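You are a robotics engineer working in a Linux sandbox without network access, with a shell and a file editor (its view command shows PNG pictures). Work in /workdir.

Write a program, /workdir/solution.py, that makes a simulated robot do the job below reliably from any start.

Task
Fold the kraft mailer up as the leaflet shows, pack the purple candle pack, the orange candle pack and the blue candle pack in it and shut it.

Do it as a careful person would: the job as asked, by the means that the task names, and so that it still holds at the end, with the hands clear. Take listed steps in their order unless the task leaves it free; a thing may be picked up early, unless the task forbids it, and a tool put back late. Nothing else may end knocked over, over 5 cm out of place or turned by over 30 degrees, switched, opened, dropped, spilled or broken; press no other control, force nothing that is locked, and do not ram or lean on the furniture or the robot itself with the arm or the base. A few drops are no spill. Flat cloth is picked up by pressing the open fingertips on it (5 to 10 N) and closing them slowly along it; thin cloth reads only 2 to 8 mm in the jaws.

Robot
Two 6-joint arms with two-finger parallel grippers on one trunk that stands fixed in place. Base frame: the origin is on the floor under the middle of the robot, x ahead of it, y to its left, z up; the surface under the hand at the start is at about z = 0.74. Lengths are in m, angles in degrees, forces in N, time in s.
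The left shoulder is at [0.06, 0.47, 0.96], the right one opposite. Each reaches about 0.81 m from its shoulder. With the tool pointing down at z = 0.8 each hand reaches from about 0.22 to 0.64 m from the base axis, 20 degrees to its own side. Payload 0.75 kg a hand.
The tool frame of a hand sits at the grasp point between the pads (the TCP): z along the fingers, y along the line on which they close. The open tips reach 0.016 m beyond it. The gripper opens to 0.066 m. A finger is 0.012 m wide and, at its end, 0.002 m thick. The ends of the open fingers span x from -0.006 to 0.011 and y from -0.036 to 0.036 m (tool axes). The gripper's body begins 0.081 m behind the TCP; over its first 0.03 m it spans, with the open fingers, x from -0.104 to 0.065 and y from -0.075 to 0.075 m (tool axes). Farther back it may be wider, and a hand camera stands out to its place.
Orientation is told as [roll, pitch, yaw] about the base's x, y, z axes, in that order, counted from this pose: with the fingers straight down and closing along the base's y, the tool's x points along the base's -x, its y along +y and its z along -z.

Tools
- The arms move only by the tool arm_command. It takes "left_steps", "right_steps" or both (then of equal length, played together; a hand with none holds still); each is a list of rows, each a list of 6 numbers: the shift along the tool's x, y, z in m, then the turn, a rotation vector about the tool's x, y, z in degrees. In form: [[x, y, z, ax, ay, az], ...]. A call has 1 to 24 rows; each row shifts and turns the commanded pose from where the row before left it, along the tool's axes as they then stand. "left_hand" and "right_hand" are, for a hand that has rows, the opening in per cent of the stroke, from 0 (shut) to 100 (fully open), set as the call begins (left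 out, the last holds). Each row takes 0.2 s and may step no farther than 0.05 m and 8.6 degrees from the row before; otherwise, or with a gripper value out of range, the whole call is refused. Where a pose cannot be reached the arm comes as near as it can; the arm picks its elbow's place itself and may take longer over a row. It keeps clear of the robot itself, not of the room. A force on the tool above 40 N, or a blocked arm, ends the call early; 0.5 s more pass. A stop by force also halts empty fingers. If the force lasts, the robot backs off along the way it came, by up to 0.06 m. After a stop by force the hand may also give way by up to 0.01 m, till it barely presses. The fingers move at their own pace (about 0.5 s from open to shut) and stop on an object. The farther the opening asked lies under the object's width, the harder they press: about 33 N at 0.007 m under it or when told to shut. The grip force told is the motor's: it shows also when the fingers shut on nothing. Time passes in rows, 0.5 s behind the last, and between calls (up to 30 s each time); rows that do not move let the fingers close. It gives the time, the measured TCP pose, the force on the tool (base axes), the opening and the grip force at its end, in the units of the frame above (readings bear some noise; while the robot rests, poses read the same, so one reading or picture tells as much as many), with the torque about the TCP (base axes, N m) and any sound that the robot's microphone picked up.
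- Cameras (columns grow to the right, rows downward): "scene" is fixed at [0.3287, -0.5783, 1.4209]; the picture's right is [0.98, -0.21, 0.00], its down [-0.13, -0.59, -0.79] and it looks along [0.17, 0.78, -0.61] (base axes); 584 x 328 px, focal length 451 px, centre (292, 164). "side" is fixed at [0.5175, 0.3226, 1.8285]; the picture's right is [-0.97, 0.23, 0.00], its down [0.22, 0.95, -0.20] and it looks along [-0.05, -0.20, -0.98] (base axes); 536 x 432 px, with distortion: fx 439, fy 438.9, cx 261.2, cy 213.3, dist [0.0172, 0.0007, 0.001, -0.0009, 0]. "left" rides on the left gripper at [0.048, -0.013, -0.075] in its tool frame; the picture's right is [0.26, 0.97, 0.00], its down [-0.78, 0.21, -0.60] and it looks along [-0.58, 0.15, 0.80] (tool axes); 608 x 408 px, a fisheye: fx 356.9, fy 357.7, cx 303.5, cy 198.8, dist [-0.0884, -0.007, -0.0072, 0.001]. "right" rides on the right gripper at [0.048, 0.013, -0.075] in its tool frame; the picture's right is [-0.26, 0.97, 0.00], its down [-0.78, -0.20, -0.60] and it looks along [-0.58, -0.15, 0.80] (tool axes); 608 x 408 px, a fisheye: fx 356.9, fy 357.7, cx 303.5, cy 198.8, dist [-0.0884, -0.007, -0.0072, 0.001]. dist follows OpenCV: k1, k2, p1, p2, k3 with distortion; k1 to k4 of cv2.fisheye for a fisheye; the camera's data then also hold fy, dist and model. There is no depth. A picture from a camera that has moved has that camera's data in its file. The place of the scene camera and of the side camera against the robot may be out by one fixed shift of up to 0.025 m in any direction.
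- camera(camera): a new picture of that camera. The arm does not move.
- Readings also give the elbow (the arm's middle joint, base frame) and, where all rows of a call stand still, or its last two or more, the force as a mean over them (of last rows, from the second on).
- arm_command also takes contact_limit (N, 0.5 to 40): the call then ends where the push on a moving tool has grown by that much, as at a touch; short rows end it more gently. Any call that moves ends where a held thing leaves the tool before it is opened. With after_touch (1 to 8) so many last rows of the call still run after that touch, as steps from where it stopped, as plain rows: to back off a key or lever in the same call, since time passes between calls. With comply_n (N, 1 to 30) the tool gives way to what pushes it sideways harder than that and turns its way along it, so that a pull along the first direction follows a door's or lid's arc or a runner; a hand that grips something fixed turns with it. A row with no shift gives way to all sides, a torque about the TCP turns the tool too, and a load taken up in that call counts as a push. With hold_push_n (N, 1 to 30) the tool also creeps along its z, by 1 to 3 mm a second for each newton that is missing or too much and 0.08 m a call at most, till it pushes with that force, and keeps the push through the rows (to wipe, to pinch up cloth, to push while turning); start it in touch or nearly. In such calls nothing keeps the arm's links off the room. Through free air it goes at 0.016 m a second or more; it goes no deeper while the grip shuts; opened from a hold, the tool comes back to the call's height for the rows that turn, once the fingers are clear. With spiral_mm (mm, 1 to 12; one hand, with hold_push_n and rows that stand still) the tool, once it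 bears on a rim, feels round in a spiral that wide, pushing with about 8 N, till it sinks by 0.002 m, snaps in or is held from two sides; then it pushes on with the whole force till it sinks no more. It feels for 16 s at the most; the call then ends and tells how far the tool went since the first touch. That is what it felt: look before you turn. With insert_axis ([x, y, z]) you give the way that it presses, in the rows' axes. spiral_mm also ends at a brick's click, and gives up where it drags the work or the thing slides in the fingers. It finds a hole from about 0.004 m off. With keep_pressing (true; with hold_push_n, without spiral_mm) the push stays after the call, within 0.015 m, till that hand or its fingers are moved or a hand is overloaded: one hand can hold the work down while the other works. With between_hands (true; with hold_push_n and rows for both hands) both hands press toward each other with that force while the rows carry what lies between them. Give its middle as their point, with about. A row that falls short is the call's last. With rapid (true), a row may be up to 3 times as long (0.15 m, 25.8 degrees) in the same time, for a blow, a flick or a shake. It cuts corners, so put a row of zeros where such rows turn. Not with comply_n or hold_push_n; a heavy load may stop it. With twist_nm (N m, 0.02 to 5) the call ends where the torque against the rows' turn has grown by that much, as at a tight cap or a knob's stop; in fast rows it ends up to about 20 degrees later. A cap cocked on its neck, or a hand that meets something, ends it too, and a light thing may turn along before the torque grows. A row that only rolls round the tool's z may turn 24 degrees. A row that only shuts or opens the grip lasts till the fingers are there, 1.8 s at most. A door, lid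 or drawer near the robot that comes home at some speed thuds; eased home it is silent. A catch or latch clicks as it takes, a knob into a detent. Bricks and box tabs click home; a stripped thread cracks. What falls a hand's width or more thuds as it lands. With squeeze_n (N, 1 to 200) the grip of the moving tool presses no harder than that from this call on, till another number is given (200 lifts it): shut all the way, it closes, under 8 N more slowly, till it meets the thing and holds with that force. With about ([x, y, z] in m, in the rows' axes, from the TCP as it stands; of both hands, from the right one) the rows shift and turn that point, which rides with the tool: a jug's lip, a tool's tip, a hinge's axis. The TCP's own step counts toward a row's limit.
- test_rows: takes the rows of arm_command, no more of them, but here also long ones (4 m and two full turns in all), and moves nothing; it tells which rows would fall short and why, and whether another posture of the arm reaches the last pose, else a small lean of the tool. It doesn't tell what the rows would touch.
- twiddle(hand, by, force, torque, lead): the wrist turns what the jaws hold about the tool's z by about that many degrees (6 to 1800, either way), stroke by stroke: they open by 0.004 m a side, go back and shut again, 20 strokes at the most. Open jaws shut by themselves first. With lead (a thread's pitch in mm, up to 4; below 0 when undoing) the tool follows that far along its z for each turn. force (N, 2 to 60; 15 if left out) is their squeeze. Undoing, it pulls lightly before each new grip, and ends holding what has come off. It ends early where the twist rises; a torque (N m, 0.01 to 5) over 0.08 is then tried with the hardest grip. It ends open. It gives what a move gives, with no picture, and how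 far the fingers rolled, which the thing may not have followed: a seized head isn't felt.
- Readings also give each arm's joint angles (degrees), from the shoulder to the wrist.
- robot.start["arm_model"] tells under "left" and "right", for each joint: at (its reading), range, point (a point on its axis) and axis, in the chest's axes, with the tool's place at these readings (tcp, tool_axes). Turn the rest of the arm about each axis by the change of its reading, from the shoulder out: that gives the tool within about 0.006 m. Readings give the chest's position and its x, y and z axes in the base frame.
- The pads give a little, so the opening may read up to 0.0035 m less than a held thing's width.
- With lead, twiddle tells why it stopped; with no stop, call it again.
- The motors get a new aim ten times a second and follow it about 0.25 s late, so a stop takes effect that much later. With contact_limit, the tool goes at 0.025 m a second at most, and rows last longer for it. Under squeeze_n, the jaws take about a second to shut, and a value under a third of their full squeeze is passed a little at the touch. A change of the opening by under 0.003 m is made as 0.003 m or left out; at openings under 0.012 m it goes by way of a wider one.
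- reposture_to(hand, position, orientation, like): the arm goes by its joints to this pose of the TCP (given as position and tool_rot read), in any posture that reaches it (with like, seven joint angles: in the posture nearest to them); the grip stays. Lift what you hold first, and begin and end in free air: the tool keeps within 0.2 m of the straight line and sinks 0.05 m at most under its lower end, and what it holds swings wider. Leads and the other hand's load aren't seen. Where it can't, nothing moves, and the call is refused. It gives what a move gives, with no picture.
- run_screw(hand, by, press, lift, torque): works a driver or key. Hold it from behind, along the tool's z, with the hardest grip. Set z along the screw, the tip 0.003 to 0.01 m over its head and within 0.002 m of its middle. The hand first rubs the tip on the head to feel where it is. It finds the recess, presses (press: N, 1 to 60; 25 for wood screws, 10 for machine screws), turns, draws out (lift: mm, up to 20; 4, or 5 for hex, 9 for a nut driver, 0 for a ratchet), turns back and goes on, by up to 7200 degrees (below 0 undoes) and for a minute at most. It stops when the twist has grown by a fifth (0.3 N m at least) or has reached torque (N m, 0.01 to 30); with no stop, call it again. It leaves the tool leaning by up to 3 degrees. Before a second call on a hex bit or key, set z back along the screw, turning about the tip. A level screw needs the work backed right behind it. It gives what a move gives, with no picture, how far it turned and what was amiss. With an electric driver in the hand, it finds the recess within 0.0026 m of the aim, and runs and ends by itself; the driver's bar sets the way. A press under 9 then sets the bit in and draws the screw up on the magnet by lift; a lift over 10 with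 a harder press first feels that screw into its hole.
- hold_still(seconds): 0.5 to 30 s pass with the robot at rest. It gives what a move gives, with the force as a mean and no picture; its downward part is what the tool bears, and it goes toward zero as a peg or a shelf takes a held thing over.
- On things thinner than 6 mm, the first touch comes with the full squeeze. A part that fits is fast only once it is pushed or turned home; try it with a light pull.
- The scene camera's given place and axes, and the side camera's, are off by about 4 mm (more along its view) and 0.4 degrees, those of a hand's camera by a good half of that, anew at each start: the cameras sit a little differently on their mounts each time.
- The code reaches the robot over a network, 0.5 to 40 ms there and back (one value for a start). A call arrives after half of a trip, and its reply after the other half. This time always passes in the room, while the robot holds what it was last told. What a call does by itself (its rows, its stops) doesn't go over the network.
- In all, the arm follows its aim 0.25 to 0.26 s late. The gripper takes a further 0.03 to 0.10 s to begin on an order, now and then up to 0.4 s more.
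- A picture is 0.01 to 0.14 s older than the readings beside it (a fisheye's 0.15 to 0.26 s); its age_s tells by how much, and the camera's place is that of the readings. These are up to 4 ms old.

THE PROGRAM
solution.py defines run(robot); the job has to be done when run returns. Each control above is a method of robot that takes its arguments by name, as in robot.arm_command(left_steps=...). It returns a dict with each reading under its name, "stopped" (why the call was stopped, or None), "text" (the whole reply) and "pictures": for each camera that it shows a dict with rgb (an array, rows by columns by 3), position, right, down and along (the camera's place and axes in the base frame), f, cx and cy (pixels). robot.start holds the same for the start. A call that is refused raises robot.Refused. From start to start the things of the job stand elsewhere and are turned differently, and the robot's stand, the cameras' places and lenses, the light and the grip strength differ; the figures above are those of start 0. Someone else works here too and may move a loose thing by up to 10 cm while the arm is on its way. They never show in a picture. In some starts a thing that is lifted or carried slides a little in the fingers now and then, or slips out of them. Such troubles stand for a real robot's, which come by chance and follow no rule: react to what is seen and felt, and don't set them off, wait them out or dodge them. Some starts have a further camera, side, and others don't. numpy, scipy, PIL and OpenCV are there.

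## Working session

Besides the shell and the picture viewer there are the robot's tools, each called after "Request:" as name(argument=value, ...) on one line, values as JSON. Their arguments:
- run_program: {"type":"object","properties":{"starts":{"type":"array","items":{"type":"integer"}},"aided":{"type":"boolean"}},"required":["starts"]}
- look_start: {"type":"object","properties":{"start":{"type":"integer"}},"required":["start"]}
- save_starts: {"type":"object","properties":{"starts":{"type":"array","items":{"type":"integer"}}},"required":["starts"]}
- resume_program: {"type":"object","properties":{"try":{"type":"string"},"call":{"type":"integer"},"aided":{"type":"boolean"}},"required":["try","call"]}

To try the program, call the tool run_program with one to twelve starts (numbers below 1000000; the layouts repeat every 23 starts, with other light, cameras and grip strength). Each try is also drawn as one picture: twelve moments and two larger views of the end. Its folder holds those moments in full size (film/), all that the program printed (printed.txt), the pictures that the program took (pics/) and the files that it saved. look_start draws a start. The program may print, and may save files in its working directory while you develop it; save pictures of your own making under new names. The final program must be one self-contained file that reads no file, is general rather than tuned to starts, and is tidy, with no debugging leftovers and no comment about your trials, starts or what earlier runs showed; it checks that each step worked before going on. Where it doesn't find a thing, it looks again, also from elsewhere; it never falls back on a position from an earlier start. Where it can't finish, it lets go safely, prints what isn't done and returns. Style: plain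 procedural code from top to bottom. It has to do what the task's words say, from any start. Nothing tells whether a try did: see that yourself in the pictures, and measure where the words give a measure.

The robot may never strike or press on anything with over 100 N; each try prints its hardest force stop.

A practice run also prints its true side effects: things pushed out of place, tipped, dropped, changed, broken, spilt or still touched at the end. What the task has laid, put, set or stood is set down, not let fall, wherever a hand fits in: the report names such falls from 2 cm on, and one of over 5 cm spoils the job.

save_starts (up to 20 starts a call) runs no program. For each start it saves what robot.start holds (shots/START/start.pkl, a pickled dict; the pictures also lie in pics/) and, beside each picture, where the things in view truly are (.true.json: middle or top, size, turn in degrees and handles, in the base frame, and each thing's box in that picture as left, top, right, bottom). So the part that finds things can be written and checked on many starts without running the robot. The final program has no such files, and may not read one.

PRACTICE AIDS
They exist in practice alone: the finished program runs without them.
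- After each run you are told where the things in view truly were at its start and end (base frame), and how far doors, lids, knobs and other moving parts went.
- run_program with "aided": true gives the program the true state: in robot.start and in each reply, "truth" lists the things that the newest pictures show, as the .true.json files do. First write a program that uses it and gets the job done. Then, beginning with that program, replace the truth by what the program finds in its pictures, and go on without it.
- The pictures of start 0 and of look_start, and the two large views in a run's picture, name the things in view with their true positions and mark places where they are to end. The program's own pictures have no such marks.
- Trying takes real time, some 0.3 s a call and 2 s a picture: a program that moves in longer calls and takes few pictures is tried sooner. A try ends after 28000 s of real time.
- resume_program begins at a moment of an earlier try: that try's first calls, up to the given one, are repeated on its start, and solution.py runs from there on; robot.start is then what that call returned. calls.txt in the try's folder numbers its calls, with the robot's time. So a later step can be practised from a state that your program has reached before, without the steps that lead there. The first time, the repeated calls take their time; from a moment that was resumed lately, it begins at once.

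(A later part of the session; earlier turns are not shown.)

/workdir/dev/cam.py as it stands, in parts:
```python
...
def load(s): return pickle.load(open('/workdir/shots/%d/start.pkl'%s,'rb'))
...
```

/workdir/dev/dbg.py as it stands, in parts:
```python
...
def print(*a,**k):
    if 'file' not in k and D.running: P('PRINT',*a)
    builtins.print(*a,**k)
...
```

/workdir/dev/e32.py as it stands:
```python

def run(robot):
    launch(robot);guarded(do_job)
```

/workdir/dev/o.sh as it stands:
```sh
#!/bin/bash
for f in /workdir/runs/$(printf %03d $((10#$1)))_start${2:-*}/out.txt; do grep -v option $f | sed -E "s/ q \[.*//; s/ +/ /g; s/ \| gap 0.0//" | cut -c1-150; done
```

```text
truly, parts that move: kraft mailer right front ear turns from 90 (shut) to 0 (open) degrees: -0 at the start, -26.7 to 172 on the way, 89.5 at the end; kraft mailer front wall turns from 90 (shut) to 0 (open) degrees: 0 at the start, 0 to 147.6 on the way, 89.3 at the end; kraft mailer left front ear turns from 90 (shut) to 0 (open) degrees: -0 at the start, -27.8 to 172 on the way, 89.5 at the end; kraft mailer left outer wall turns from 90 (shut) to 0 (open) degrees: -0 at the start, -0 to 90.7 on the way, 89.6 at the end; kraft mailer right inner wall turns from 90 (shut) to 0 (open) degrees: 0 at the start, 0 to 111.4 on the way, 87.4 at the end; kraft mailer right wall top turns from 90 (shut) to 0 (open) degrees: 0 at the start, -0.4 to 99.1 on the way, 92 at the end; kraft mailer left wall top turns from 90 (shut) to 0 (open) degrees: -0 at the start, -0 to 98.8 on the way, 90.8 at the end; kraft mailer right outer wall turns from 90 (shut) to 0 (open) degrees: -0 at the start, -1 to 90.6 on the way, 89.6 at the end

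start 13: the program ran to its end; ended at 1692 s after 1042 calls; force stops 0; side effects: none; picture: runs/088_start13/film.png
truly, at the start (base frame, m): kraft mailer middle [0.425, 0.197, 0.741], turned -64.0 degrees; candle pack middle [0.312, -0.098, 0.787], turned -95.0 degrees; kraft mailer inside top [0.428, 0.199, 0.743], turned -64.0 degrees; candle pack middle [0.376, -0.103, 0.787], turned -95.0 degrees; candle pack middle [0.44, -0.109, 0.787], turned -95.0 degrees; order rack middle [0.376, -0.103, 0.756], turned -95.0 degrees; kraft mailer front wall middle [0.347, 0.16, 0.741], turned to 0.0 degrees (shut 90.0, open 0.0); kraft mailer right front ear middle [0.402, 0.049, 0.741], turned to -0.0 degrees (shut 90.0, open 0.0); kraft mailer left front ear middle [0.294, 0.272, 0.741], turned to -0.0 degrees (shut 90.0, open 0.0); kraft mailer right inner wall middle [0.515, 0.011, 0.741], turned to 0.0 degrees (shut 90.0, open 0.0); kraft mailer right wall top middle [0.5, 0.042, 0.741], turned to 0.0 degrees (shut 90.0, open 0.0); kraft mailer left outer wall middle [0.366, 0.32, 0.741], turned to -0.0 degrees (shut 90.0, open 0.0); kraft mailer right outer wall middle [0.484, 0.075, 0.741], turned to -0.0 degrees (shut 90.0, open 0.0); kraft mailer left wall top middle [0.35, 0.352, 0.741], turned to 0.0 degrees (shut 90.0, open 0.0); kraft mailer back wall middle [0.503, 0.235, 0.741], turned to -0.0 degrees (shut 90.0, open 0.0); red t-shirt middle [0.67, -0.257, 0.767], its own corners (two of the hem, then the upper outer ends) [[0.644, -0.334, 0.745], [0.567, -0.18, 0.745], [0.695, -0.193, 0.745], [0.683, -0.278, 0.745]], the middle of its top edge [0.697, -0.19, 0.746], 19% lying open
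truly, at the end (base frame, m): kraft mailer left wall top middle [0.406, 0.297, 0.806], turned to 90.5 degrees (shut 90.0, open 0.0); kraft mailer left lid wing middle [0.408, 0.287, 0.78], turned to 92.7 degrees (shut 90.0, open 0.0); kraft mailer left outer wall middle [0.406, 0.3, 0.774], turned to 89.6 degrees (shut 90.0, open 0.0); kraft mailer right wall top middle [0.416, 0.097, 0.807], turned to 89.4 degrees (shut 90.0, open 0.0); kraft mailer left inner wall middle [0.406, 0.293, 0.774], turned to 88.9 degrees (shut 90.0, open 0.0); kraft mailer lid middle [0.411, 0.197, 0.804], turned to 91.3 degrees (shut 90.0, open 0.0); kraft mailer right outer wall middle [0.416, 0.093, 0.774], turned to 89.6 degrees (shut 90.0, open 0.0); kraft mailer right lid wing middle [0.417, 0.107, 0.78], turned to 94.6 degrees (shut 90.0, open 0.0); kraft mailer right inner wall middle [0.416, 0.1, 0.775], turned to 90.0 degrees (shut 90.0, open 0.0); kraft mailer front wall middle [0.357, 0.194, 0.774], turned to 89.2 degrees (shut 90.0, open 0.0); kraft mailer tuck flap middle [0.36, 0.194, 0.773], turned to 88.3 degrees (shut 90.0, open 0.0); kraft mailer back wall middle [0.464, 0.199, 0.774], turned to 91.2 degrees (shut 90.0, open 0.0); order rack middle [0.375, -0.103, 0.756], turned -95.0 degrees; red t-shirt middle [0.67, -0.257, 0.767], its own corners (two of the hem, then the upper outer ends) [[0.644, -0.334, 0.745], [0.567, -0.18, 0.745], [0.695, -0.193, 0.745], [0.683, -0.278, 0.745]], the middle of its top edge [0.697, -0.19, 0.746], 19% lying open; plastic tray middle [0.65, -0.27, 0.758], turned -90.0 degrees
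truly, parts that move: kraft mailer front wall turns from 90 (shut) to 0 (open) degrees: 0 at the start, 0 to 145.2 on the way, 89.2 at the end; kraft mailer right front ear turns from 90 (shut) to 0 (open) degrees: -0 at the start, -21.8 to 172 on the way, 89.5 at the end; kraft mailer left front ear turns from 90 (shut) to 0 (open) degrees: -0 at the start, -22.2 to 172 on the way, 89.5 at the end; kraft mailer right inner wall turns from 90 (shut) to 0 (open) degrees: 0 at the start, 0 to 114.1 on the way, 90 at the end; kraft mailer right wall top turns from 90 (shut) to 0 (open) degrees: 0 at the start, 0 to 99.1 on the way, 89.4 at the end; kraft mailer left outer wall turns from 90 (shut) to 0 (open) degrees: -0 at the start, -0 to 90.6 on the way, 89.6 at the end; kraft mailer right outer wall turns from 90 (shut) to 0 (open) degrees: -0 at the start, -3 to 90.6 on the way, 89.6 at the end; kraft mailer left wall top turns from 90 (shut) to 0 (open) degrees: 0 at the start, 0 to 98.4 on the way, 90.5 at the end
```

```bash
cd /workdir; for s in 1 2 3 4 6 8 10 12 13; do echo "== $s"; dev/o.sh 88 $s | sed -n '/MARK tuck/,$p' | grep -vE "held thing|MARK|real" | grep -E "~|LOOK|look|home|PRINT|harder" | cut -d' ' -f3- | cut -c1-100 | head -9; done
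```

```text
== 1
[109] look (405 179 -93) d(-20 4 1) E(-0 -0 -0) 506 0.96 
[110] look (405 178 -93) d(1 0 -0) E(-0 -1 -0) 509 0.94 
[111] look (407 182 -93) d(-4 1 0) E(0 2 0) 282 0.99 
[112] ~ (406 179 -93) ba=91 fr=90 li=22 tu=116 Lwi=95
[113] ~ (405 179 -92) ba=91 fr=90 li=32 tu=124 Lwi=95 Rwi=95
[114] ~ (405 179 -92) ba=91 fr=90 li=51 tu=123 Lwi=95 Rwi=95
home l -35 -36 75 | err -5 2 -2 | F 0 4 15 | gap 65.8
[115] ~ (402 183 -87) ba=91 fr=89 li=91 tu=88 Lwi=95 Rwi=95
[116] LOOK (402 185 -87) d(-3 -5 6) E(-0 1 0) 578 0.98 li=89/91 tu=89/88 2s
== 2
[102] look (412 178 -95) d(-24 11 -1) E(-0 1 -0) 761 0.96 Rwi*=89/95 
[103] look (412 177 -95) d(1 -0 -0) E(-0 0 -0) 761 0.94 Rwi*=89/95 
[104] look (412 180 -95) d(-3 -0 0) E(-0 3 -0) 504 0.97 Rwi*=89/95 
[105] ~ (409 172 -95) ba=91 fr=90 li=22 tu=118 Lwi=95
[106] ~ (406 173 -94) ba=91 fr=90 li=29 tu=125 Lwi=95 Rwi=95
[107] ~ (400 175 -92) ba=91 fr=91 li=40 tu=130 Lwi=95 Rwi=95
home l -34 -21 93 | err -4 17 16 | F -2 10 15 | gap 65.9
[108] ~ (395 176 -90) ba=91 fr=91 li=52 tu=123 Lwi=95 Rwi=95
harder l -34 -21 92 | err -4 17 16 | F 0 6 25 | gap 66.1
== 3
[104] look (419 176 -95) d(-18 10 -1) E(1 1 -0) 717 0.93 
[105] look (418 176 -96) d(-1 -0 -0) E(1 1 -1) 692 0.95 
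[106] look (418 177 -96) d(-1 -1 -0) E(0 2 -1) 481 0.99 
[107] ~ (415 178 -95) ba=91 fr=90 li=26 tu=117 Lwi=94 Rwi=95
[108] ~ (414 178 -94) ba=91 fr=90 li=34 tu=123 Lwi=94 Rwi=95
[109] ~ (414 178 -94) ba=91 fr=90 li=52 tu=124 Lwi=94 Rwi=90
home l -32 -19 95 | err -2 19 18 | F 1 12 15 | gap 66.0
[110] ~ (411 180 -93) ba=91 fr=90 li=61 tu=106 Lwi=94 Rwi=89
harder l -33 -20 94 | err -3 18 18 | F 1 6 28 | gap 66.0
== 4
[110] look (419 179 -96) d(-21 11 -1) E(1 -0 0) 714 0.95 
[111] look (419 179 -96) d(1 0 0) E(1 -1 0) 729 0.95 
[112] look (421 179 -95) d(-1 2 0) E(2 -1 1) 418 0.90 
[113] ~ (420 171 -96) ba=91 fr=90 li=21 tu=116 Lwi=95 Rwi=96
[114] ~ (418 172 -94) ba=91 fr=90 li=28 tu=125 Lwi=95 Rwi=94
[115] ~ (415 173 -92) ba=91 fr=91 li=44 tu=129 Lwi=95 Rwi=94
home l -33 -23 91 | err -3 15 14 | F 0 9 16 | gap 66.0
[116] ~ (411 174 -91) ba=91 fr=91 li=61 tu=112 Lwi=95 Rwi=94
harder l -33 -24 90 | err -3 14 13 | F -2 4 26 | gap 66.0
== 6
[99] look (412 181 -95) d(-24 8 -0) E(-0 -1 1) 606 0.98 
[100] look (412 180 -95) d(0 -0 -0) E(-0 -1 1) 609 0.97 
[101] look (411 183 -96) d(-2 -0 -0) E(-0 1 -1) 384 0.99 
[102] ~ (407 177 -95) ba=91 fr=90 li=24 tu=113 Lwi=96 Rwi=96
[103] ~ (405 178 -94) ba=91 fr=90 li=32 tu=122 Lwi=94 Rwi=93
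[104] ~ (404 178 -94) ba=91 fr=90 li=51 tu=122 Lwi=94 Rwi=93
home l -35 -37 74 | err -5 2 -3 | F 0 7 11 | gap 65.9
[105] ~ (399 182 -90) ba=91 fr=89 li=91 tu=88 Lwi=94 Rwi=93
[106] LOOK (405 186 -89) d(-3 -7 6) E(-0 0 1) 732 0.97 li=86/91 tu=90/88 3s
== 8
[106] look (405 184 -97) d(-24 2 -3) E(-1 0 -1) 313 0.99 
[107] look (405 183 -97) d(1 -0 -0) E(-1 -1 -1) 312 0.91 
[108] look (405 185 -97) d(-2 0 -0) E(-1 1 -1) 129 0.98 
[109] ~ (404 185 -96) ba=91 fr=90 li=23 tu=116 Lwi=96 Rwi=94
[110] ~ (403 186 -95) ba=91 fr=90 li=33 tu=122 Lwi=95 Rwi=94
[111] ~ (401 186 -95) ba=91 fr=90 li=51 tu=124 Lwi=95 Rwi=94
home l -36 -36 75 | err -6 3 -2 | F 1 7 10 | gap 66.0
[112] ~ (393 190 -91) ba=91 fr=89 li=91 tu=88 Lwi=95 Rwi=94
[113] LOOK (396 189 -91) d(-4 -9 6) E(-0 1 -1) 329 0.77 li=92/91 tu=55/88 2s
== 10
[108] look (415 175 -94) d(-30 10 0) E(-1 0 -1) 500 0.98 
[109] look (415 175 -94) d(0 -0 -0) E(-1 0 -1) 421 0.95 
[110] look (416 176 -94) d(-2 1 -0) E(-0 2 -1) 308 0.97 
[111] ~ (410 178 -93) ba=91 fr=90 li=20 tu=118 Lwi=95
[112] ~ (406 180 -90) ba=91 fr=91 li=20 tu=129 Lwi=95 Rwi=95
[113] ~ (406 180 -90) ba=91 fr=91 li=36 tu=129 Lwi=95 Rwi=95
home l -34 -19 94 | err -4 19 17 | F -3 9 16 | gap 66.2
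[114] ~ (403 180 -89) ba=91 fr=91 li=56 tu=117 Lwi=95 Rwi=95
harder l -34 -20 92 | err -4 18 16 | F -2 7 27 | gap 65.9
== 12
[107] look (424 178 -95) d(-23 15 -2) E(0 2 0) 846 0.97 
[108] look (424 178 -95) d(1 0 -0) E(1 1 0) 873 0.96 
[109] look (425 178 -95) d(-1 0 0) E(1 2 0) 594 0.95 
[110] ~ (416 179 -95) ba=91 fr=90 li=25 tu=117 Lwi=96 Rwi=95
[111] ~ (415 179 -94) ba=91 fr=90 li=35 tu=123 Lwi=96 Rwi=95
[112] ~ (415 179 -94) ba=91 fr=90 li=54 tu=122 Lwi=96 Rwi=95
home l -31 -40 77 | err -1 -1 -0 | F 1 4 15 | gap 65.1
[113] ~ (409 182 -90) ba=91 fr=89 li=91 tu=88 Lwi=96 Rwi=95
[114] LOOK (420 181 -89) d(-2 -5 6) E(1 1 -0) 903 0.98 li=85/91 tu=92/88 3s
== 13
[104] look (412 189 -94) d(-29 9 -1) E(-1 -1 0) 419 0.95 
[105] look (412 189 -94) d(-0 -0 0) E(-1 -1 0) 418 0.94 
[106] look (412 190 -94) d(-1 0 -0) E(-2 1 -1) 108 0.93 
[107] ~ (415 192 -93) ba=91 fr=90 li=25 tu=114 Lwi=96 Rwi=95
[108] ~ (413 193 -92) fr=90 li=35 tu=121 Lwi=93 Rwi=95
[109] ~ (413 193 -92) ba=91 fr=90 li=54 tu=120 Lwi=93 Rwi=95
home l -35 -36 75 | err -5 3 -1 | F -0 4 13 | gap 65.8
[110] ~ (410 197 -87) ba=91 fr=89 li=91 tu=88 Lwi=93 Rwi=95
[111] LOOK (409 194 -88) d(-4 -3 7) E(-0 -0 -1) 655 0.93 li=90/91 tu=89/88 2s
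```

```bash
cd /workdir && grep -h "real" runs/088_start*/out.txt | tr '\n' ';'; echo; python3 - <<'E'
import pickle,glob
for d in sorted(glob.glob('/workdir/runs/088_start*'))[:7]:
    out=[]
    for m in ('side','side2','wing','wing2','tuck'):
        try: st=pickle.load(open(d+'/mark_%s.pkl'%m,'rb'));out.append('%s %s'%(m,st['reading']['right_contact_force']))
        except Exception: pass
    print(d[-8:],*out)
E
for s in 1 12 2 4 10; do echo "== $s"; dev/o.sh 88 $s | sed -n '/MARK tuck/,$p' | grep -E "stop r|swept|carried|home|held thing" | cut -d' ' -f1,3- | cut -c1-75 | head -8; done; grep -h -m1 "held thing" runs/088_start2/out.txt
```

```text
#604 t856 real 1197;#1059 t1596 real 2325;#1126 t1780 real 2636;#483 t783 real 987;#1183 t1714 real 2588;#1042 t1692 real 2442;#1221 t1756 real 2679;#1226 t1751 real 2683;#1262 t1807 real 2783;#1082 t1616 real 2453;#454 t768 real 1044;#1064 t1678 real 2386;
8_start0
8_start1 side [1.2, 0.9, 25.8] side2 [-1.2, -0.3, 24.4] wing [-0.5, -0.3, 24.6] wing2 [-0.6, -0.7, 28.6] tuck [0.5, 1.9, 0.9]
_start10 side [1.6, 1.6, 29.1] side2 [0.0, 0.3, 24.8] wing [-1.5, -0.4, 25.9] wing2 [0.3, 1.5, 28.8] tuck [-0.2, 0.7, -0.3]
_start11
_start12 side [0.6, -0.6, 26.8] side2 [-1.3, -0.9, 25.2] wing [-1.0, -0.4, 25.3] wing2 [1.7, 2.1, 28.4] tuck [-0.2, 0.9, 0.8]
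_start13 side [0.7, 1.0, 26.0] side2 [-2.0, -0.3, 24.9] wing [-1.0, -0.1, 24.7] wing2 [-1.7, -0.7, 28.3] tuck [-0.2, -1.3, 1.0]
8_start2 side [0.3, -0.3, 24.4] side2 [0.2, 2.3, 24.3] wing [0.1, 0.0, 25.0] wing2 [0.2, 2.3, 31.4] tuck [-0.7, 0.1, -0.1]
== 1
#1018 stop r 18 -59 33 | err -2 -3 1 | F 13 -5 3
#1028 swept l -32 12 118 | err -2 -2 2 | F 2 8 2 | gap 66.1
#1033 carried 42 l -33 1 109 | err -3 3 1 | F 1 8 2 | gap 56.3
#1038 carried 64 l -33 -10 91 | err -3 4 5 | F -0 5 7 | gap 56.6
#1045 home l -35 -36 75 | err -5 2 -2 | F 0 4 15 | gap 65.8
== 12
#1092 stop r 19 -58 33 | err -1 -3 1 | F 12 -3 5
#1103 swept l -31 12 118 | err -1 -3 1 | F 1 8 2 | gap 65.9
#1108 carried 42 l -32 -0 109 | err -2 2 1 | F 0 9 1 | gap 56.3
#1113 carried 64 l -32 -11 91 | err -2 3 6 | F 0 7 5 | gap 56.5
#1120 home l -31 -40 77 | err -1 -1 -0 | F 1 4 15 | gap 65.1
#1143 stop r -0 -59 33 | err -0 -3 1 | F 14 -4 5
#1151 swept l -30 1 105 | err 0 -1 2 | F -2 -8 1 | gap 65.7
#1156 carried 42 l -32 -5 103 | err -2 -3 -5 | F -2 -6 2 | gap 57.8
== 2
#1068 stop r 20 -58 33 | err -0 -2 1 | F 9 -4 2
#1079 swept l -30 13 117 | err -0 -2 1 | F 2 10 1 | gap 65.9
#1082 !! arm_command stopped in row 4 (left hand): the held thing left the 
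#1086 carried 42 l -33 1 109 | err -3 2 2 | F 2 9 3 | gap 56.8
#1089 !! arm_command stopped in row 2 (left hand): the held thing left the 
#1093 carried 64 l -33 -9 91 | err -3 5 6 | F -1 6 6 | gap 57.5
#1100 home l -34 -21 93 | err -4 17 16 | F -2 10 15 | gap 65.9
#1129 stop r 0 -57 33 | err 0 -2 1 | F 8 -5 7
== 4
#1117 stop r 19 -59 33 | err -1 -3 1 | F 14 -3 4
#1128 swept l -31 14 118 | err -1 -1 2 | F 1 10 2 | gap 66.0
#1133 carried 42 l -33 2 109 | err -3 4 1 | F 1 10 2 | gap 56.8
#1137 !! arm_command stopped in row 3 (left hand): the held thing left the 
#1140 carried 64 l -33 -9 91 | err -3 5 6 | F 0 8 6 | gap 56.1
#1145 home l -33 -23 91 | err -3 15 14 | F 0 9 16 | gap 66.0
#1174 stop r -1 -59 33 | err -1 -3 1 | F 11 -5 6
#1183 swept l -28 11 120 | err 2 -2 5 | F -3 -11 4 | gap 66.0
== 10
#1037 stop r -2 -59 33 | err -2 -3 1 | F 13 -4 4
#1047 swept l -32 13 119 | err -2 -1 2 | F 2 10 1 | gap 65.9
#1052 carried 42 l -34 4 110 | err -4 6 2 | F 1 11 4 | gap 56.2
#1057 carried 64 l -34 -6 95 | err -4 8 10 | F -2 6 9 | gap 56.6
#1063 home l -34 -19 94 | err -4 19 17 | F -3 9 16 | gap 66.2
#1090 stop r -1 -57 32 | err -1 -2 0 | F 10 -4 4
#1097 swept l -29 7 117 | err 1 -2 5 | F -4 -9 4 | gap 65.9
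#1102 carried 42 l -31 -4 107 | err -1 -3 -1 | F 6 9 0 | gap 55.9
#1031 t1527   !! arm_command stopped in row 13 (left hand): the held thing left the tool; the commanded pose is now the measured one ['stopped in row 13 (left hand): the held thing left the tool; the commanded pose is now the measured one']
```

```bash
cd /workdir && for s in 0 7 11; do echo "== $s"; dev/o.sh 88 $s | tail -22 | grep -v "held thing" | cut -c1-175; done
```

```text
== 0
#516 t712 creased l 50 -12 31 | err 0 -2 -3 | F -1 -6 14
#518 t722 [40] ~held (400 233 -94) fr=147 Lfrea=-28 Rfrea=-40 Rwi=-7
#526 t734 [41] LOOK (396 237 -93) d(0 2 -1) E(0 1 1) 746 0.89 fr=88/88 Lfrea=-7 Rfrea=-20/-20 Rwi*=0/-7 3s
#527 t738 MARK walls
#536 t745 [42] look (395 234 -93) d(3 -1 -0) E(0 1 1) 595 0.77 Rwi*=0/-7 
#538 t750 pin r 90 1 8 | err -2 1 2 | F 4 -2 24
#544 t759 [43] look (395 234 -93) d(-1 0 0) E(1 1 1) 415 0.73 
#545 t764 ear l -66 47 22 | err -0 2 3 | F -2 -3 2
#547 t772 [44] ~held (398 230 -93) ba=73 Lfrea=-4 Lbaea=166
#555 t780 [45] LOOK (395 233 -93) d(1 -1 0) E(1 0 0) 567 0.90 ba=72/73 Lbaea=99 Rwi*=0/-7 3s
#562 t794 [46] look (395 233 -93) d(-0 1 -0) E(2 0 0) 534 0.86 Rwi*=0/-7 
#564 t798 nudge l -80 54 52 | err 0 -0 2 | F -1 14 -5
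#565 t798 [47] ~nudged (398 230 -93) ba=93 Rwi=-7
#573 t808 [48] LOOK (395 233 -93) d(0 -1 0) E(1 0 0) 582 0.88 ba=88/88 Lbaea=100 Rwi*=0/-7 2s
#580 t820 [49] look (395 234 -93) d(-1 -0 -0) E(1 1 0) 472 0.88 Rwi*=0/-7 
#583 t829 ear l -70 -56 42 | err -0 -2 2 | F -2 -1 -5 | gap 6.4
#584 t829 [50] ~held (409 224 -99) Lfrea=5 Rwi=-7
#592 t839 [51] LOOK FAILED (395 234 -93) d(0 0 -0) E(-11 6 6) 467 0.59 fr=88/88 Lfrea=95/4 Rwi*=0/-7 3s
#598 t846 [52] LOOK FAILED (395 234 -93) d(0 0 -0) E(-11 6 6) 900 0.60 fr=88/88 Lfrea=95/4 Rwi*=0/-7 6s
#604 t856 [53] LOOK FAILED (395 234 -93) d(0 0 -0) E(-11 6 6) 1400 0.62 fr=88/88 Lfrea=95/4 Rwi*=0/-7 9s
#604 t856 FAILED Trouble('the mailer does not look as it should') look:1068 < achieve:1872 < fold_side:1977 < do_job:2046 < guarded:2169
#604 t856 real 1197
== 7
#381 t648 [33] look (361 224 -81) d(0 -1 -0) E(0 -2 -1) 254 0.98 Lbaea*=-3/17 
#382 t653 ear l -69 46 24 | err -3 4 6 | F -6 -4 0
#384 t660 [34] ~held (357 227 -80) fr=98 ba=78 Lfrea=-3 Lbaea=166
#391 t671 [35] LOOK (361 225 -80) d(-1 0 1) E(1 -0 0) 424 0.93 ba=79/78 Lbaea=99 2s
#396 t681 [36] look (361 227 -80) d(-1 0 -0) E(1 1 -0) 264 0.97 
#398 t684 nudge l -80 55 51 | err -0 1 1 | F 0 9 -6
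#399 t684 [37] ~nudged (357 227 -80) ba=93
#406 t692 [38] LOOK (361 223 -80) d(3 -1 0) E(1 -2 0) 387 0.94 ba=93/92 Lbaea=95 1s
#411 t704 [39] look (361 225 -80) d(-2 1 -0) E(2 -0 -0) 365 0.96 Lfrea*=-9/-1 
#414 t710 ear l -138 -114 54 | err -68 -60 14 | F 1 4 1 | gap 7.1
#415 t710 [40] ~held (357 227 -80) 
#422 t718 [41] LOOK (361 225 -80) d(1 -1 0) E(1 -1 -0) 364 0.95 fr=86/86 Lfrea=1 2s
#427 t729 [42] look (361 226 -80) d(-1 0 0) E(1 0 -0) 402 0.97 
#430 t735 ear l -140 -106 40 | err -70 -53 1 | F -1 1 2 | gap 6.8
#431 t735 [43] ~held (357 227 -80) 
#438 t743 [44] LOOK (361 225 -80) d(1 -0 -0) E(1 -1 -0) 365 0.95 fr=86/86 Lfrea=2 2s
#443 t754 [45] look (361 226 -80) d(-1 0 0) E(1 1 -0) 401 0.97 
#446 t760 ear l -139 -106 38 | err -69 -52 -2 | F -1 1 1 | gap 6.5
#447 t760 [46] ~held (357 227 -80) 
#454 t768 [47] LOOK (361 225 -80) d(1 -0 0) E(1 -1 -0) 364 0.95 fr=86/86 Lfrea=2 2s
#454 t768 FAILED Trouble('folding in a front ear did not work') achieve:1874 < fold_side:1977 < do_job:2046 < guarded:2169
#454 t768 real 1044
== 11
#404 t654 creased l 52 -13 33 | err 2 -4 -0 | F -2 -7 18
#406 t663 [32] ~held (382 241 -93) fr=146 Lfrea=-25 Rfrea=-23
#414 t677 [33] LOOK (394 243 -93) d(-3 1 -0) E(-0 2 -0) 294 0.88 fr=87/87 Lfrea=-3 Lwi*=-10/-1 Rfrea=-10/-10 2s
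#415 t681 MARK walls
#421 t686 [34] look (393 237 -93) d(5 -2 -0) E(-0 1 -0) 327 0.85 Lwi*=-10/-1 
#423 t690 pin r 92 -0 7 | err -0 -0 1 | F 14 -6 29
#428 t700 [35] look (392 241 -93) d(-3 -0 -0) E(-0 4 -0) 140 0.90 Lwi*=-10/-1 
#429 t705 ear l -67 46 22 | err -1 2 3 | F -2 -3 0
#431 t713 [36] ~held (380 237 -93) ba=71 Lbaea=162
#438 t721 [37] LOOK (393 241 -93) d(-1 0 0) E(0 3 -0) 328 0.96 ba=71/71 Lbaea=96 Lwi*=-10/-1 2s
#444 t734 [38] look (399 239 -94) d(2 6 -1) E(4 1 0) 213 0.70 ba*=71/59 li*=3/-3 Lwi*=-10/-46 Rbaea*=-15/-9 
#446 t738 nudge l -95 60 53 | err -15 6 4 | F -6 13 1
#447 t738 [39] ~nudged (382 238 -94) ba=82 li=-6 Lwi=-72 Rbaea=-10
#454 t748 [40] LOOK (402 240 -100) d(-1 3 -6) E(-4 3 -0) 426 0.93 ba=63/65 Lbaea=95 Lwi*=-10/-37 1s
#454 t748 PRINT Trouble with righting the back wall: the left hand finds no room to work.
#464 t760 [41] LOOK (404 239 -100) d(0 2 0) E(-2 2 0) 621 0.88 ba=64/65 Lbaea=95/96 Lwi*=-10/-37 2s
#470 t768 [42] look (405 238 -100) d(1 1 0) E(-1 1 0) 446 0.88 Lwi*=-10/-37 
#473 t773 pin r 91 1 7 | err -1 1 1 | F 1 1 29
#473 t773 PRINT Trouble with righting the back wall: the left hand finds no room to work.
#483 t783 [43] LOOK (405 240 -100) d(-1 0 0) E(-1 3 0) 629 0.90 ba=65/66 Lbaea=95/96 Lwi*=-10/-37 2s
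#483 t783 FAILED Trouble('righting the back wall did not work') achieve:1874 < fold_side:1978 < do_job:2046 < guarded:2169
#483 t783 real 987
```

```bash
cd /workdir && wc -l src/*.py dev/dbg.py dev/e32.py && cat src/b_motion.py
```

```text
   275 src/a_geom.py
   323 src/b_motion.py
   284 src/c_see.py
   237 src/c_tune.py
   534 src/d_fold.py
   118 src/e_lid.py
    74 src/f_pack.py
   212 src/g_main.py
   197 dev/dbg.py
     3 dev/e32.py
  2257 total


# ---------------------------------------------------------------- moving the arms
# The joints are soft, rub, and are read with an offset.  Each command therefore leads the wanted
# angles by what friction, weight and the wanted push take up.

STIFFNESS = np.array([110, 230, 230, 50, 100, 13.0])  # N m per radian
HALF_TURN = turn(Z, 180)
FULL_SQUEEZE = 200

job = SimpleNamespace()
arms = {hand: SimpleNamespace() for hand in HANDS}


def begin(robot):
    job.robot, job.reading = robot, robot.start
    job.box, job.rack, job.folds, job.pinned, job.clicks = None, None, dict.fromkeys(PANELS, 0.0), False, 0
    job.obstacles = np.array(list(product(range(240, 700, 25), range(-500, 500, 25), (TABLE + 90,))))
    job.mounts = {name: np.zeros(6) for name in robot.start["pictures"]}
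    for hand, arm in arms.items():
        arm.offset, arm.push, arm.load = np.zeros(6), np.zeros(3), None
        restart(hand)


def restart(hand):
    """Takes the place where the hand is for the place where it was told to be."""
    arm = arms[hand]
    arm.told, arm.goal, arm.lead = pose_read(hand), joints(hand), np.zeros(6)


def pose_read(hand):
    axes = Rotation.from_euler("xyz", job.reading[hand + "_tool_rot"], degrees=True).as_matrix() @ DOWN
    return frame(1000 * np.array(job.reading[hand + "_position"]), axes) @ frame(TIP)


def joints(hand):
    """The true joint angles."""
    read = np.array(job.reading[hand + "_joint angles"])[[0, 1, 3, 4, 5, 6]] * JOINT_SIGN[hand]
    if abs(read[4]) > 10:
        read = nearest_posture(hand, pose_read(hand), read)
    return read + arms[hand].offset


def pose_of(hand):
    return forward(hand, joints(hand))


def goal_of(hand):
    return forward(hand, arms[hand].goal)


def gap_of(hand):
    return 1000 * job.reading[hand + "_finger_gap"]


def friction_band(hand, q):
    """The leads at which each joint begins to move backward and forward."""
    pose, points, axes = arm_links(hand, q)
    masses = [(0.8, 0.3 * points[1] + 0.7 * points[2], 2), (0.7, (points[2] + points[3]) / 2, 4),
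              (0.3, points[3] + 40 * pose[:3, 2], 5), (0.6, points[3] + 110 * pose[:3, 2] - 15 * pose[:3, 0], 6)]
    load = np.zeros(6)
    for mass, place, borne_by in masses:
        load[:borne_by] += -9.81e-3 * mass * (np.cross(place - points, Z) * axes).sum(1)[:borne_by]
    middle = np.array([0, -0.53, 0.40, -0.05, 0.06, 0]) + np.array([0, -0.119, -0.225, -0.66, -0.51, 0.86]) * load
    width = np.array([0.23, -0.06, 0.25, 0.05, 0.03, 0.34]) + np.array([0, 0.097, 0.036, 0.35, 0.21, -1]) * abs(load)
    return middle - np.maximum(width, 0), middle + np.maximum(width, 0)


def command_for(hand, q):
    """The pose to ask for so that the joints come to q."""
    arm = arms[hand]
    arm.lead = np.clip(arm.lead + 4 * (q - arm.goal), *friction_band(hand, q))
    arm.goal = q
    pose, points, axes = arm_links(hand, q)
    torque = np.cross(axes, pose[:3, 3] - points) @ arm.push / 1000
    return forward(hand, q - arm.offset + arm.lead + np.degrees(torque / STIFFNESS))


def rows_between(a, b, count):
    a, b = a @ frame(-TIP), b @ frame(-TIP)
    turning = list(rotation_between(a, b) / count)
    return [[float(value) for value in list(blend(a, b, i / count)[:3, :3].T @ (b[:3, 3] - a[:3, 3]) / count / 1000) + turning]
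            for i in range(count)]


def call(**arguments):
    """Plays rows.  Tells whether they ran to their end, which they don't when something leaves the fingers."""
    job.reading = job.robot.arm_command(**arguments)
    job.clicks += job.reading["text"].count("click")
    stopped = job.reading["stopped"]
    if stopped and "left the tool" not in stopped:
        for hand in HANDS:
            arms[hand].push = np.zeros(3)
            restart(hand)
        raise Trouble("the arm was stopped: " + stopped)
    return not stopped


def reposture(hand, q, splits=2):
    """Goes to a posture by the joints.  After it the pose that the robot was told is known exactly."""
    arm = arms[hand]
    start, lead = arm.goal, arm.lead
    asked = command_for(hand, q)
    tool = asked @ frame(-TIP)
    try:
        job.reading = job.robot.reposture_to(
            hand=hand, position=(tool[:3, 3] / 1000).tolist(), like=np.insert((q - arm.offset) * JOINT_SIGN[hand], 2, 0).tolist(),
            orientation=Rotation.from_matrix(tool[:3, :3] @ DOWN).as_euler("xyz", degrees=True).tolist())
        arm.told = asked
    except job.robot.Refused as refusal:
        arm.goal, arm.lead = start, lead
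        if not splits:
            raise Trouble(f"the {hand} arm cannot change its posture: {refusal}") from None
        for part in (0.4 * start + 0.6 * q, q):
            reposture(hand, part, splits - 1)


def opening(hand, gap, squeeze):
    return {} if gap is None else {hand + "_hand": float(np.clip(100 * gap / OPEN, 0, 100)), "squeeze_n": squeeze}


def drive(hand, path, gap=None, squeeze=FULL_SQUEEZE, pushes=None):
    """Plays a list of postures, with an opening and a push (N) for each posture."""
    arm = arms[hand]
    pushes = [arm.push] * len(path) if pushes is None else pushes
    rows = []
    for q, arm.push in zip(path, pushes):
        asked = command_for(hand, q)
        rows += rows_between(arm.told, asked, int(steps_between(arm.told, asked, 46, 8.4)) + 1)
        arm.told = asked
    for first in range(0, len(rows), 24):
        if not call(**{hand + "_steps": rows[first:first + 24]}, **opening(hand, gap, squeeze)):
            reached = int(np.argmin(np.abs(np.array(path) - joints(hand)).max(1)))
            reposture(hand, path[reached])
            if reached + 1 < len(path):
                drive(hand, path[reached + 1:], gap, squeeze, pushes[reached + 1:])
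            return


def grip(hand, gap, squeeze=FULL_SQUEEZE):
    """Sets the opening and tells the one that the fingers have reached."""
    call(**{hand + "_steps": [[0] * 6] * 4}, **opening(hand, gap, squeeze))
    return gap_of(hand)


def wait(seconds):
    job.reading = job.robot.hold_still(seconds=seconds)


def trace(hand, q, poses, pace=25.0):
    """Joint angles that lead from q along straight lines through the poses; None where the arm can't."""
    path = []
    for target in poses:
        start, share = forward(hand, q), 0.0
        stride = 1 / max(1, np.ceil(steps_between(start, target, pace, min(8, pace / 3.5))))
        while share < 1 - 1e-6:
            for part in (1, 0.5, 0.25, 0.1):
                ahead = min(1, share + part * stride)
                found = nearest_posture(hand, blend(start, target, ahead), q)
                if found is None:
                    return None
                if np.abs(found - q).max() < 14:
                    break
            q, share = found, ahead
            path.append(q)
    return path


def move(hand, poses, pace=25.0, gap=None, squeeze=FULL_SQUEEZE, pushes=None):
    """Straight moves through poses, by pace mm in each fifth of a second, pushing with a force (N) at each."""
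    path, forces = [arms[hand].goal], [arms[hand].push]
    for i, pose in enumerate(poses):
        part = trace(hand, path[-1], [pose], pace)
        if part is None or min(joint_room(q) for q in part) < -3:
            raise Trouble(f"the {hand} arm cannot follow a move")
        path += part
        forces += list(np.linspace(forces[-1], np.zeros(3) if pushes is None else pushes[i], len(part) + 1)[1:])
    drive(hand, path[1:], gap, squeeze, forces[1:])


def press(hand, force):
    """Presses down with a force (N) from where the hand is."""
    arm = arms[hand]
    wanted = 0.8 * force
    for _ in range(3):
        pushes = np.linspace(arm.push, (*arm.push[:2], -wanted), 2 + int(abs(wanted + arm.push[2]) / 4))[1:]
        drive(hand, [arm.goal] * len(pushes), pushes=pushes)
        missing = force - job.reading[hand + "_contact_force"][2]
        if abs(missing) < 0.12 * force or not force:
            return
        wanted = np.clip(wanted + 0.8 * missing, 0.3 * force, 2 * force)


def settle(hand, within=0.8):
    """Takes out what friction has left between the hand and its goal."""
    arm = arms[hand]
    for _ in range(3):
        miss = arm.goal - joints(hand)
        if np.linalg.norm(goal_of(hand)[:3, 3] - pose_of(hand)[:3, 3]) < within:
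            return
        low, high = friction_band(hand, arm.goal)
        edge = 0.1 * (high - low)
        moved = np.where(miss > 0, np.maximum(arm.lead + miss, high - edge), np.minimum(arm.lead + miss, low + edge))
        arm.lead = np.where(np.abs(miss) < 0.05, arm.lead, moved)
        asked = forward(hand, arm.goal - arm.offset + arm.lead)
        rows, arm.told = rows_between(arm.told, asked, 2), asked
        call(**{hand + "_steps": rows})


# ---------------------------------------------------------------- finding a way

def other(hand):
    return HANDS[hand == "left"]


def room_around(hand, q, gap, points):
    """The least distance of the hand and forearm from the table, the robot's stand, the other arm and the points."""
    pose = forward(hand, q)
    own = arm_points(hand, q, gap)
    if arms[hand].load is not None:
        own = np.vstack([own, apply(pose, arms[hand].load)])
    partner = other(hand)
    theirs = arm_points(partner, arms[partner].goal, gap_of(partner))
    near = np.vstack([points.data, theirs])
    near = near[np.linalg.norm(near - apply(pose, (0, 0, -100)), axis=1) < 190]
    return min(own[:, 2].min() - TABLE, np.maximum(own[:, 0] - 195, own[:, 2] - 835).min(),
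               points.query(own)[0].min(), cKDTree(theirs).query(own)[0].min() - 15,
               hand_clearance(pose, gap, near) if len(near) else 100)


def surroundings():
    points = [job.obstacles]
    if job.box is not None:
        points.append(apply(job.box, mailer_points(job.folds)))
    return cKDTree(np.vstack(points))


def joint_line(hand, a, b, stride=36):
    count = int(np.ceil(max(1, np.abs(b - a).max() / 8, steps_between(forward(hand, a), forward(hand, b), stride, stride / 4.5))))
    return list(np.linspace(a, b, count + 1)[1:])


def way_points(hand, q):
    """Postures from which to leave or reach q: itself, then ever farther up and back."""
    pose = forward(hand, q)
    home = unit((SHOULDER[hand] - pose[:3, 3]) * (1, 1, 0))
    found = [nearest_posture(hand, frame(distance * direction) @ pose, q)
             for distance in (50, 100, 160, 230) for direction in (Z, -pose[:3, 2], unit(Z + home))]
    found += [q - (0, lift, 0, 0, 0, 0) for lift in (10, 20, 35)]
    return [q] + [higher for higher in found if higher is not None and joint_room(higher) > 0 and np.abs(higher - q).max() < 100]


def find_way(hand, target, gap):
    """Postures by which the arm gets to the target without touching anything."""
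    start, points, dice = arms[hand].goal, surroundings(), np.random.default_rng(0)
    ends = [(forward(hand, q), room_around(hand, q, gap, points)) for q in (start, target)]

    def roomy(q, margin):
        close_to_ends = [room - 2 + max(0, steps_between(pose, forward(hand, q), 5, 2) - 10) for pose, room in ends]
        return room_around(hand, q, gap, points) > min(margin, *close_to_ends)

    def free(a, b, margin):
        line = joint_line(hand, a, b, 10 + margin)
        return all(roomy(line[i], margin) for i in np.argsort(np.abs(np.linspace(-1, 1, len(line)))))

    for margin in (25, 12, 5):
        outs = [q for q in way_points(hand, start) if q is start or free(start, q, margin)]
        ins = [q for q in way_points(hand, target) if q is target or free(q, target, margin)]
        pairs = sorted(product(outs, ins), key=lambda pair: np.abs(np.diff([start, *pair, target], axis=0))[:, :3].sum())
        detours = [(a, (a + b) / 2 + dice.normal((0, -15, 0, 0, 0, 0), (20, 15, 20, 40, 25, 40)), b) for a, b in pairs * (1 + 150 // len(pairs))]
        for way in pairs + detours:
            if joint_room(way[1]) > 0 and all(free(a, b, margin) for a, b in zip(way, way[1:])):
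                return [q for q in way if q is not start and q is not target] + [target]
    raise Trouble(f"the {hand} arm finds no free way")


def travel(hand, target, gap):
    """Takes the hand through free air to a posture.  The short way past a straight wrist is gone by the joints."""
    arm = arms[hand]
    arm.push = np.zeros(3)
    way = [arm.goal] + find_way(hand, target, max(gap, gap_of(hand)))
    gap = gap if arm.load is None else None
    path = [arm.goal]
    for a, b in zip(way, way[1:]):
        line = joint_line(hand, a, b)
        if a[4] * b[4] < 0:
            drive(hand, path + [q for q in line if q[4] * np.sign(a[4]) > 12], gap)
            path, line = [], [q for q in line[:-1] if q[4] * np.sign(b[4]) > 12] + [b]
            reposture(hand, line[0])
        path += line
    drive(hand, path, gap)
    reposture(hand, target)


def best_posture(hand, poses, flips=(False, True)):
    """For a row of poses: the room that the joints have, the first posture, and the hand's half turn if any."""
    best = (-np.inf, -np.inf, None, None)
    theirs = cKDTree(arm_points(other(hand), arms[other(hand)].goal, gap_of(other(hand))))
    for flip in flips:
        roll = HALF_TURN if flip else np.eye(4)
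        for q in postures(hand, poses[0] @ roll):
            path = trace(hand, q, [pose @ roll for pose in poses], 40)
            if path is None:
                continue
            room = min(joint_room(p) for p in path)
            for p in path[::2]:
                points = arm_points(hand, p, 0)
                room = min(room, np.maximum(points[:, 0] - 195, points[:, 2] - 835).min(), theirs.query(points)[0].min() - 20,
                           hand_clearance(forward(hand, p), 0, theirs.data) - 5,
                           hand_corners(forward(hand, p), 0, 60)[:, 2].min() - TABLE)
            score = min(room, 12) - np.abs(q - arms[hand].goal).max() / 40
            if room > 0 and score > best[0]:
                best = (score, room, q, roll)
    return best[1:]


def reach(hand, poses, gap, flips=(False, True)):
    """Brings the hand to the first pose, such that it can go on through the others.  Returns its half turn."""
    room, q, roll = best_posture(hand, poses, flips)
    if q is None:
        raise Trouble(f"the {hand} arm cannot reach")
    travel(hand, q, gap)
    return roll
```

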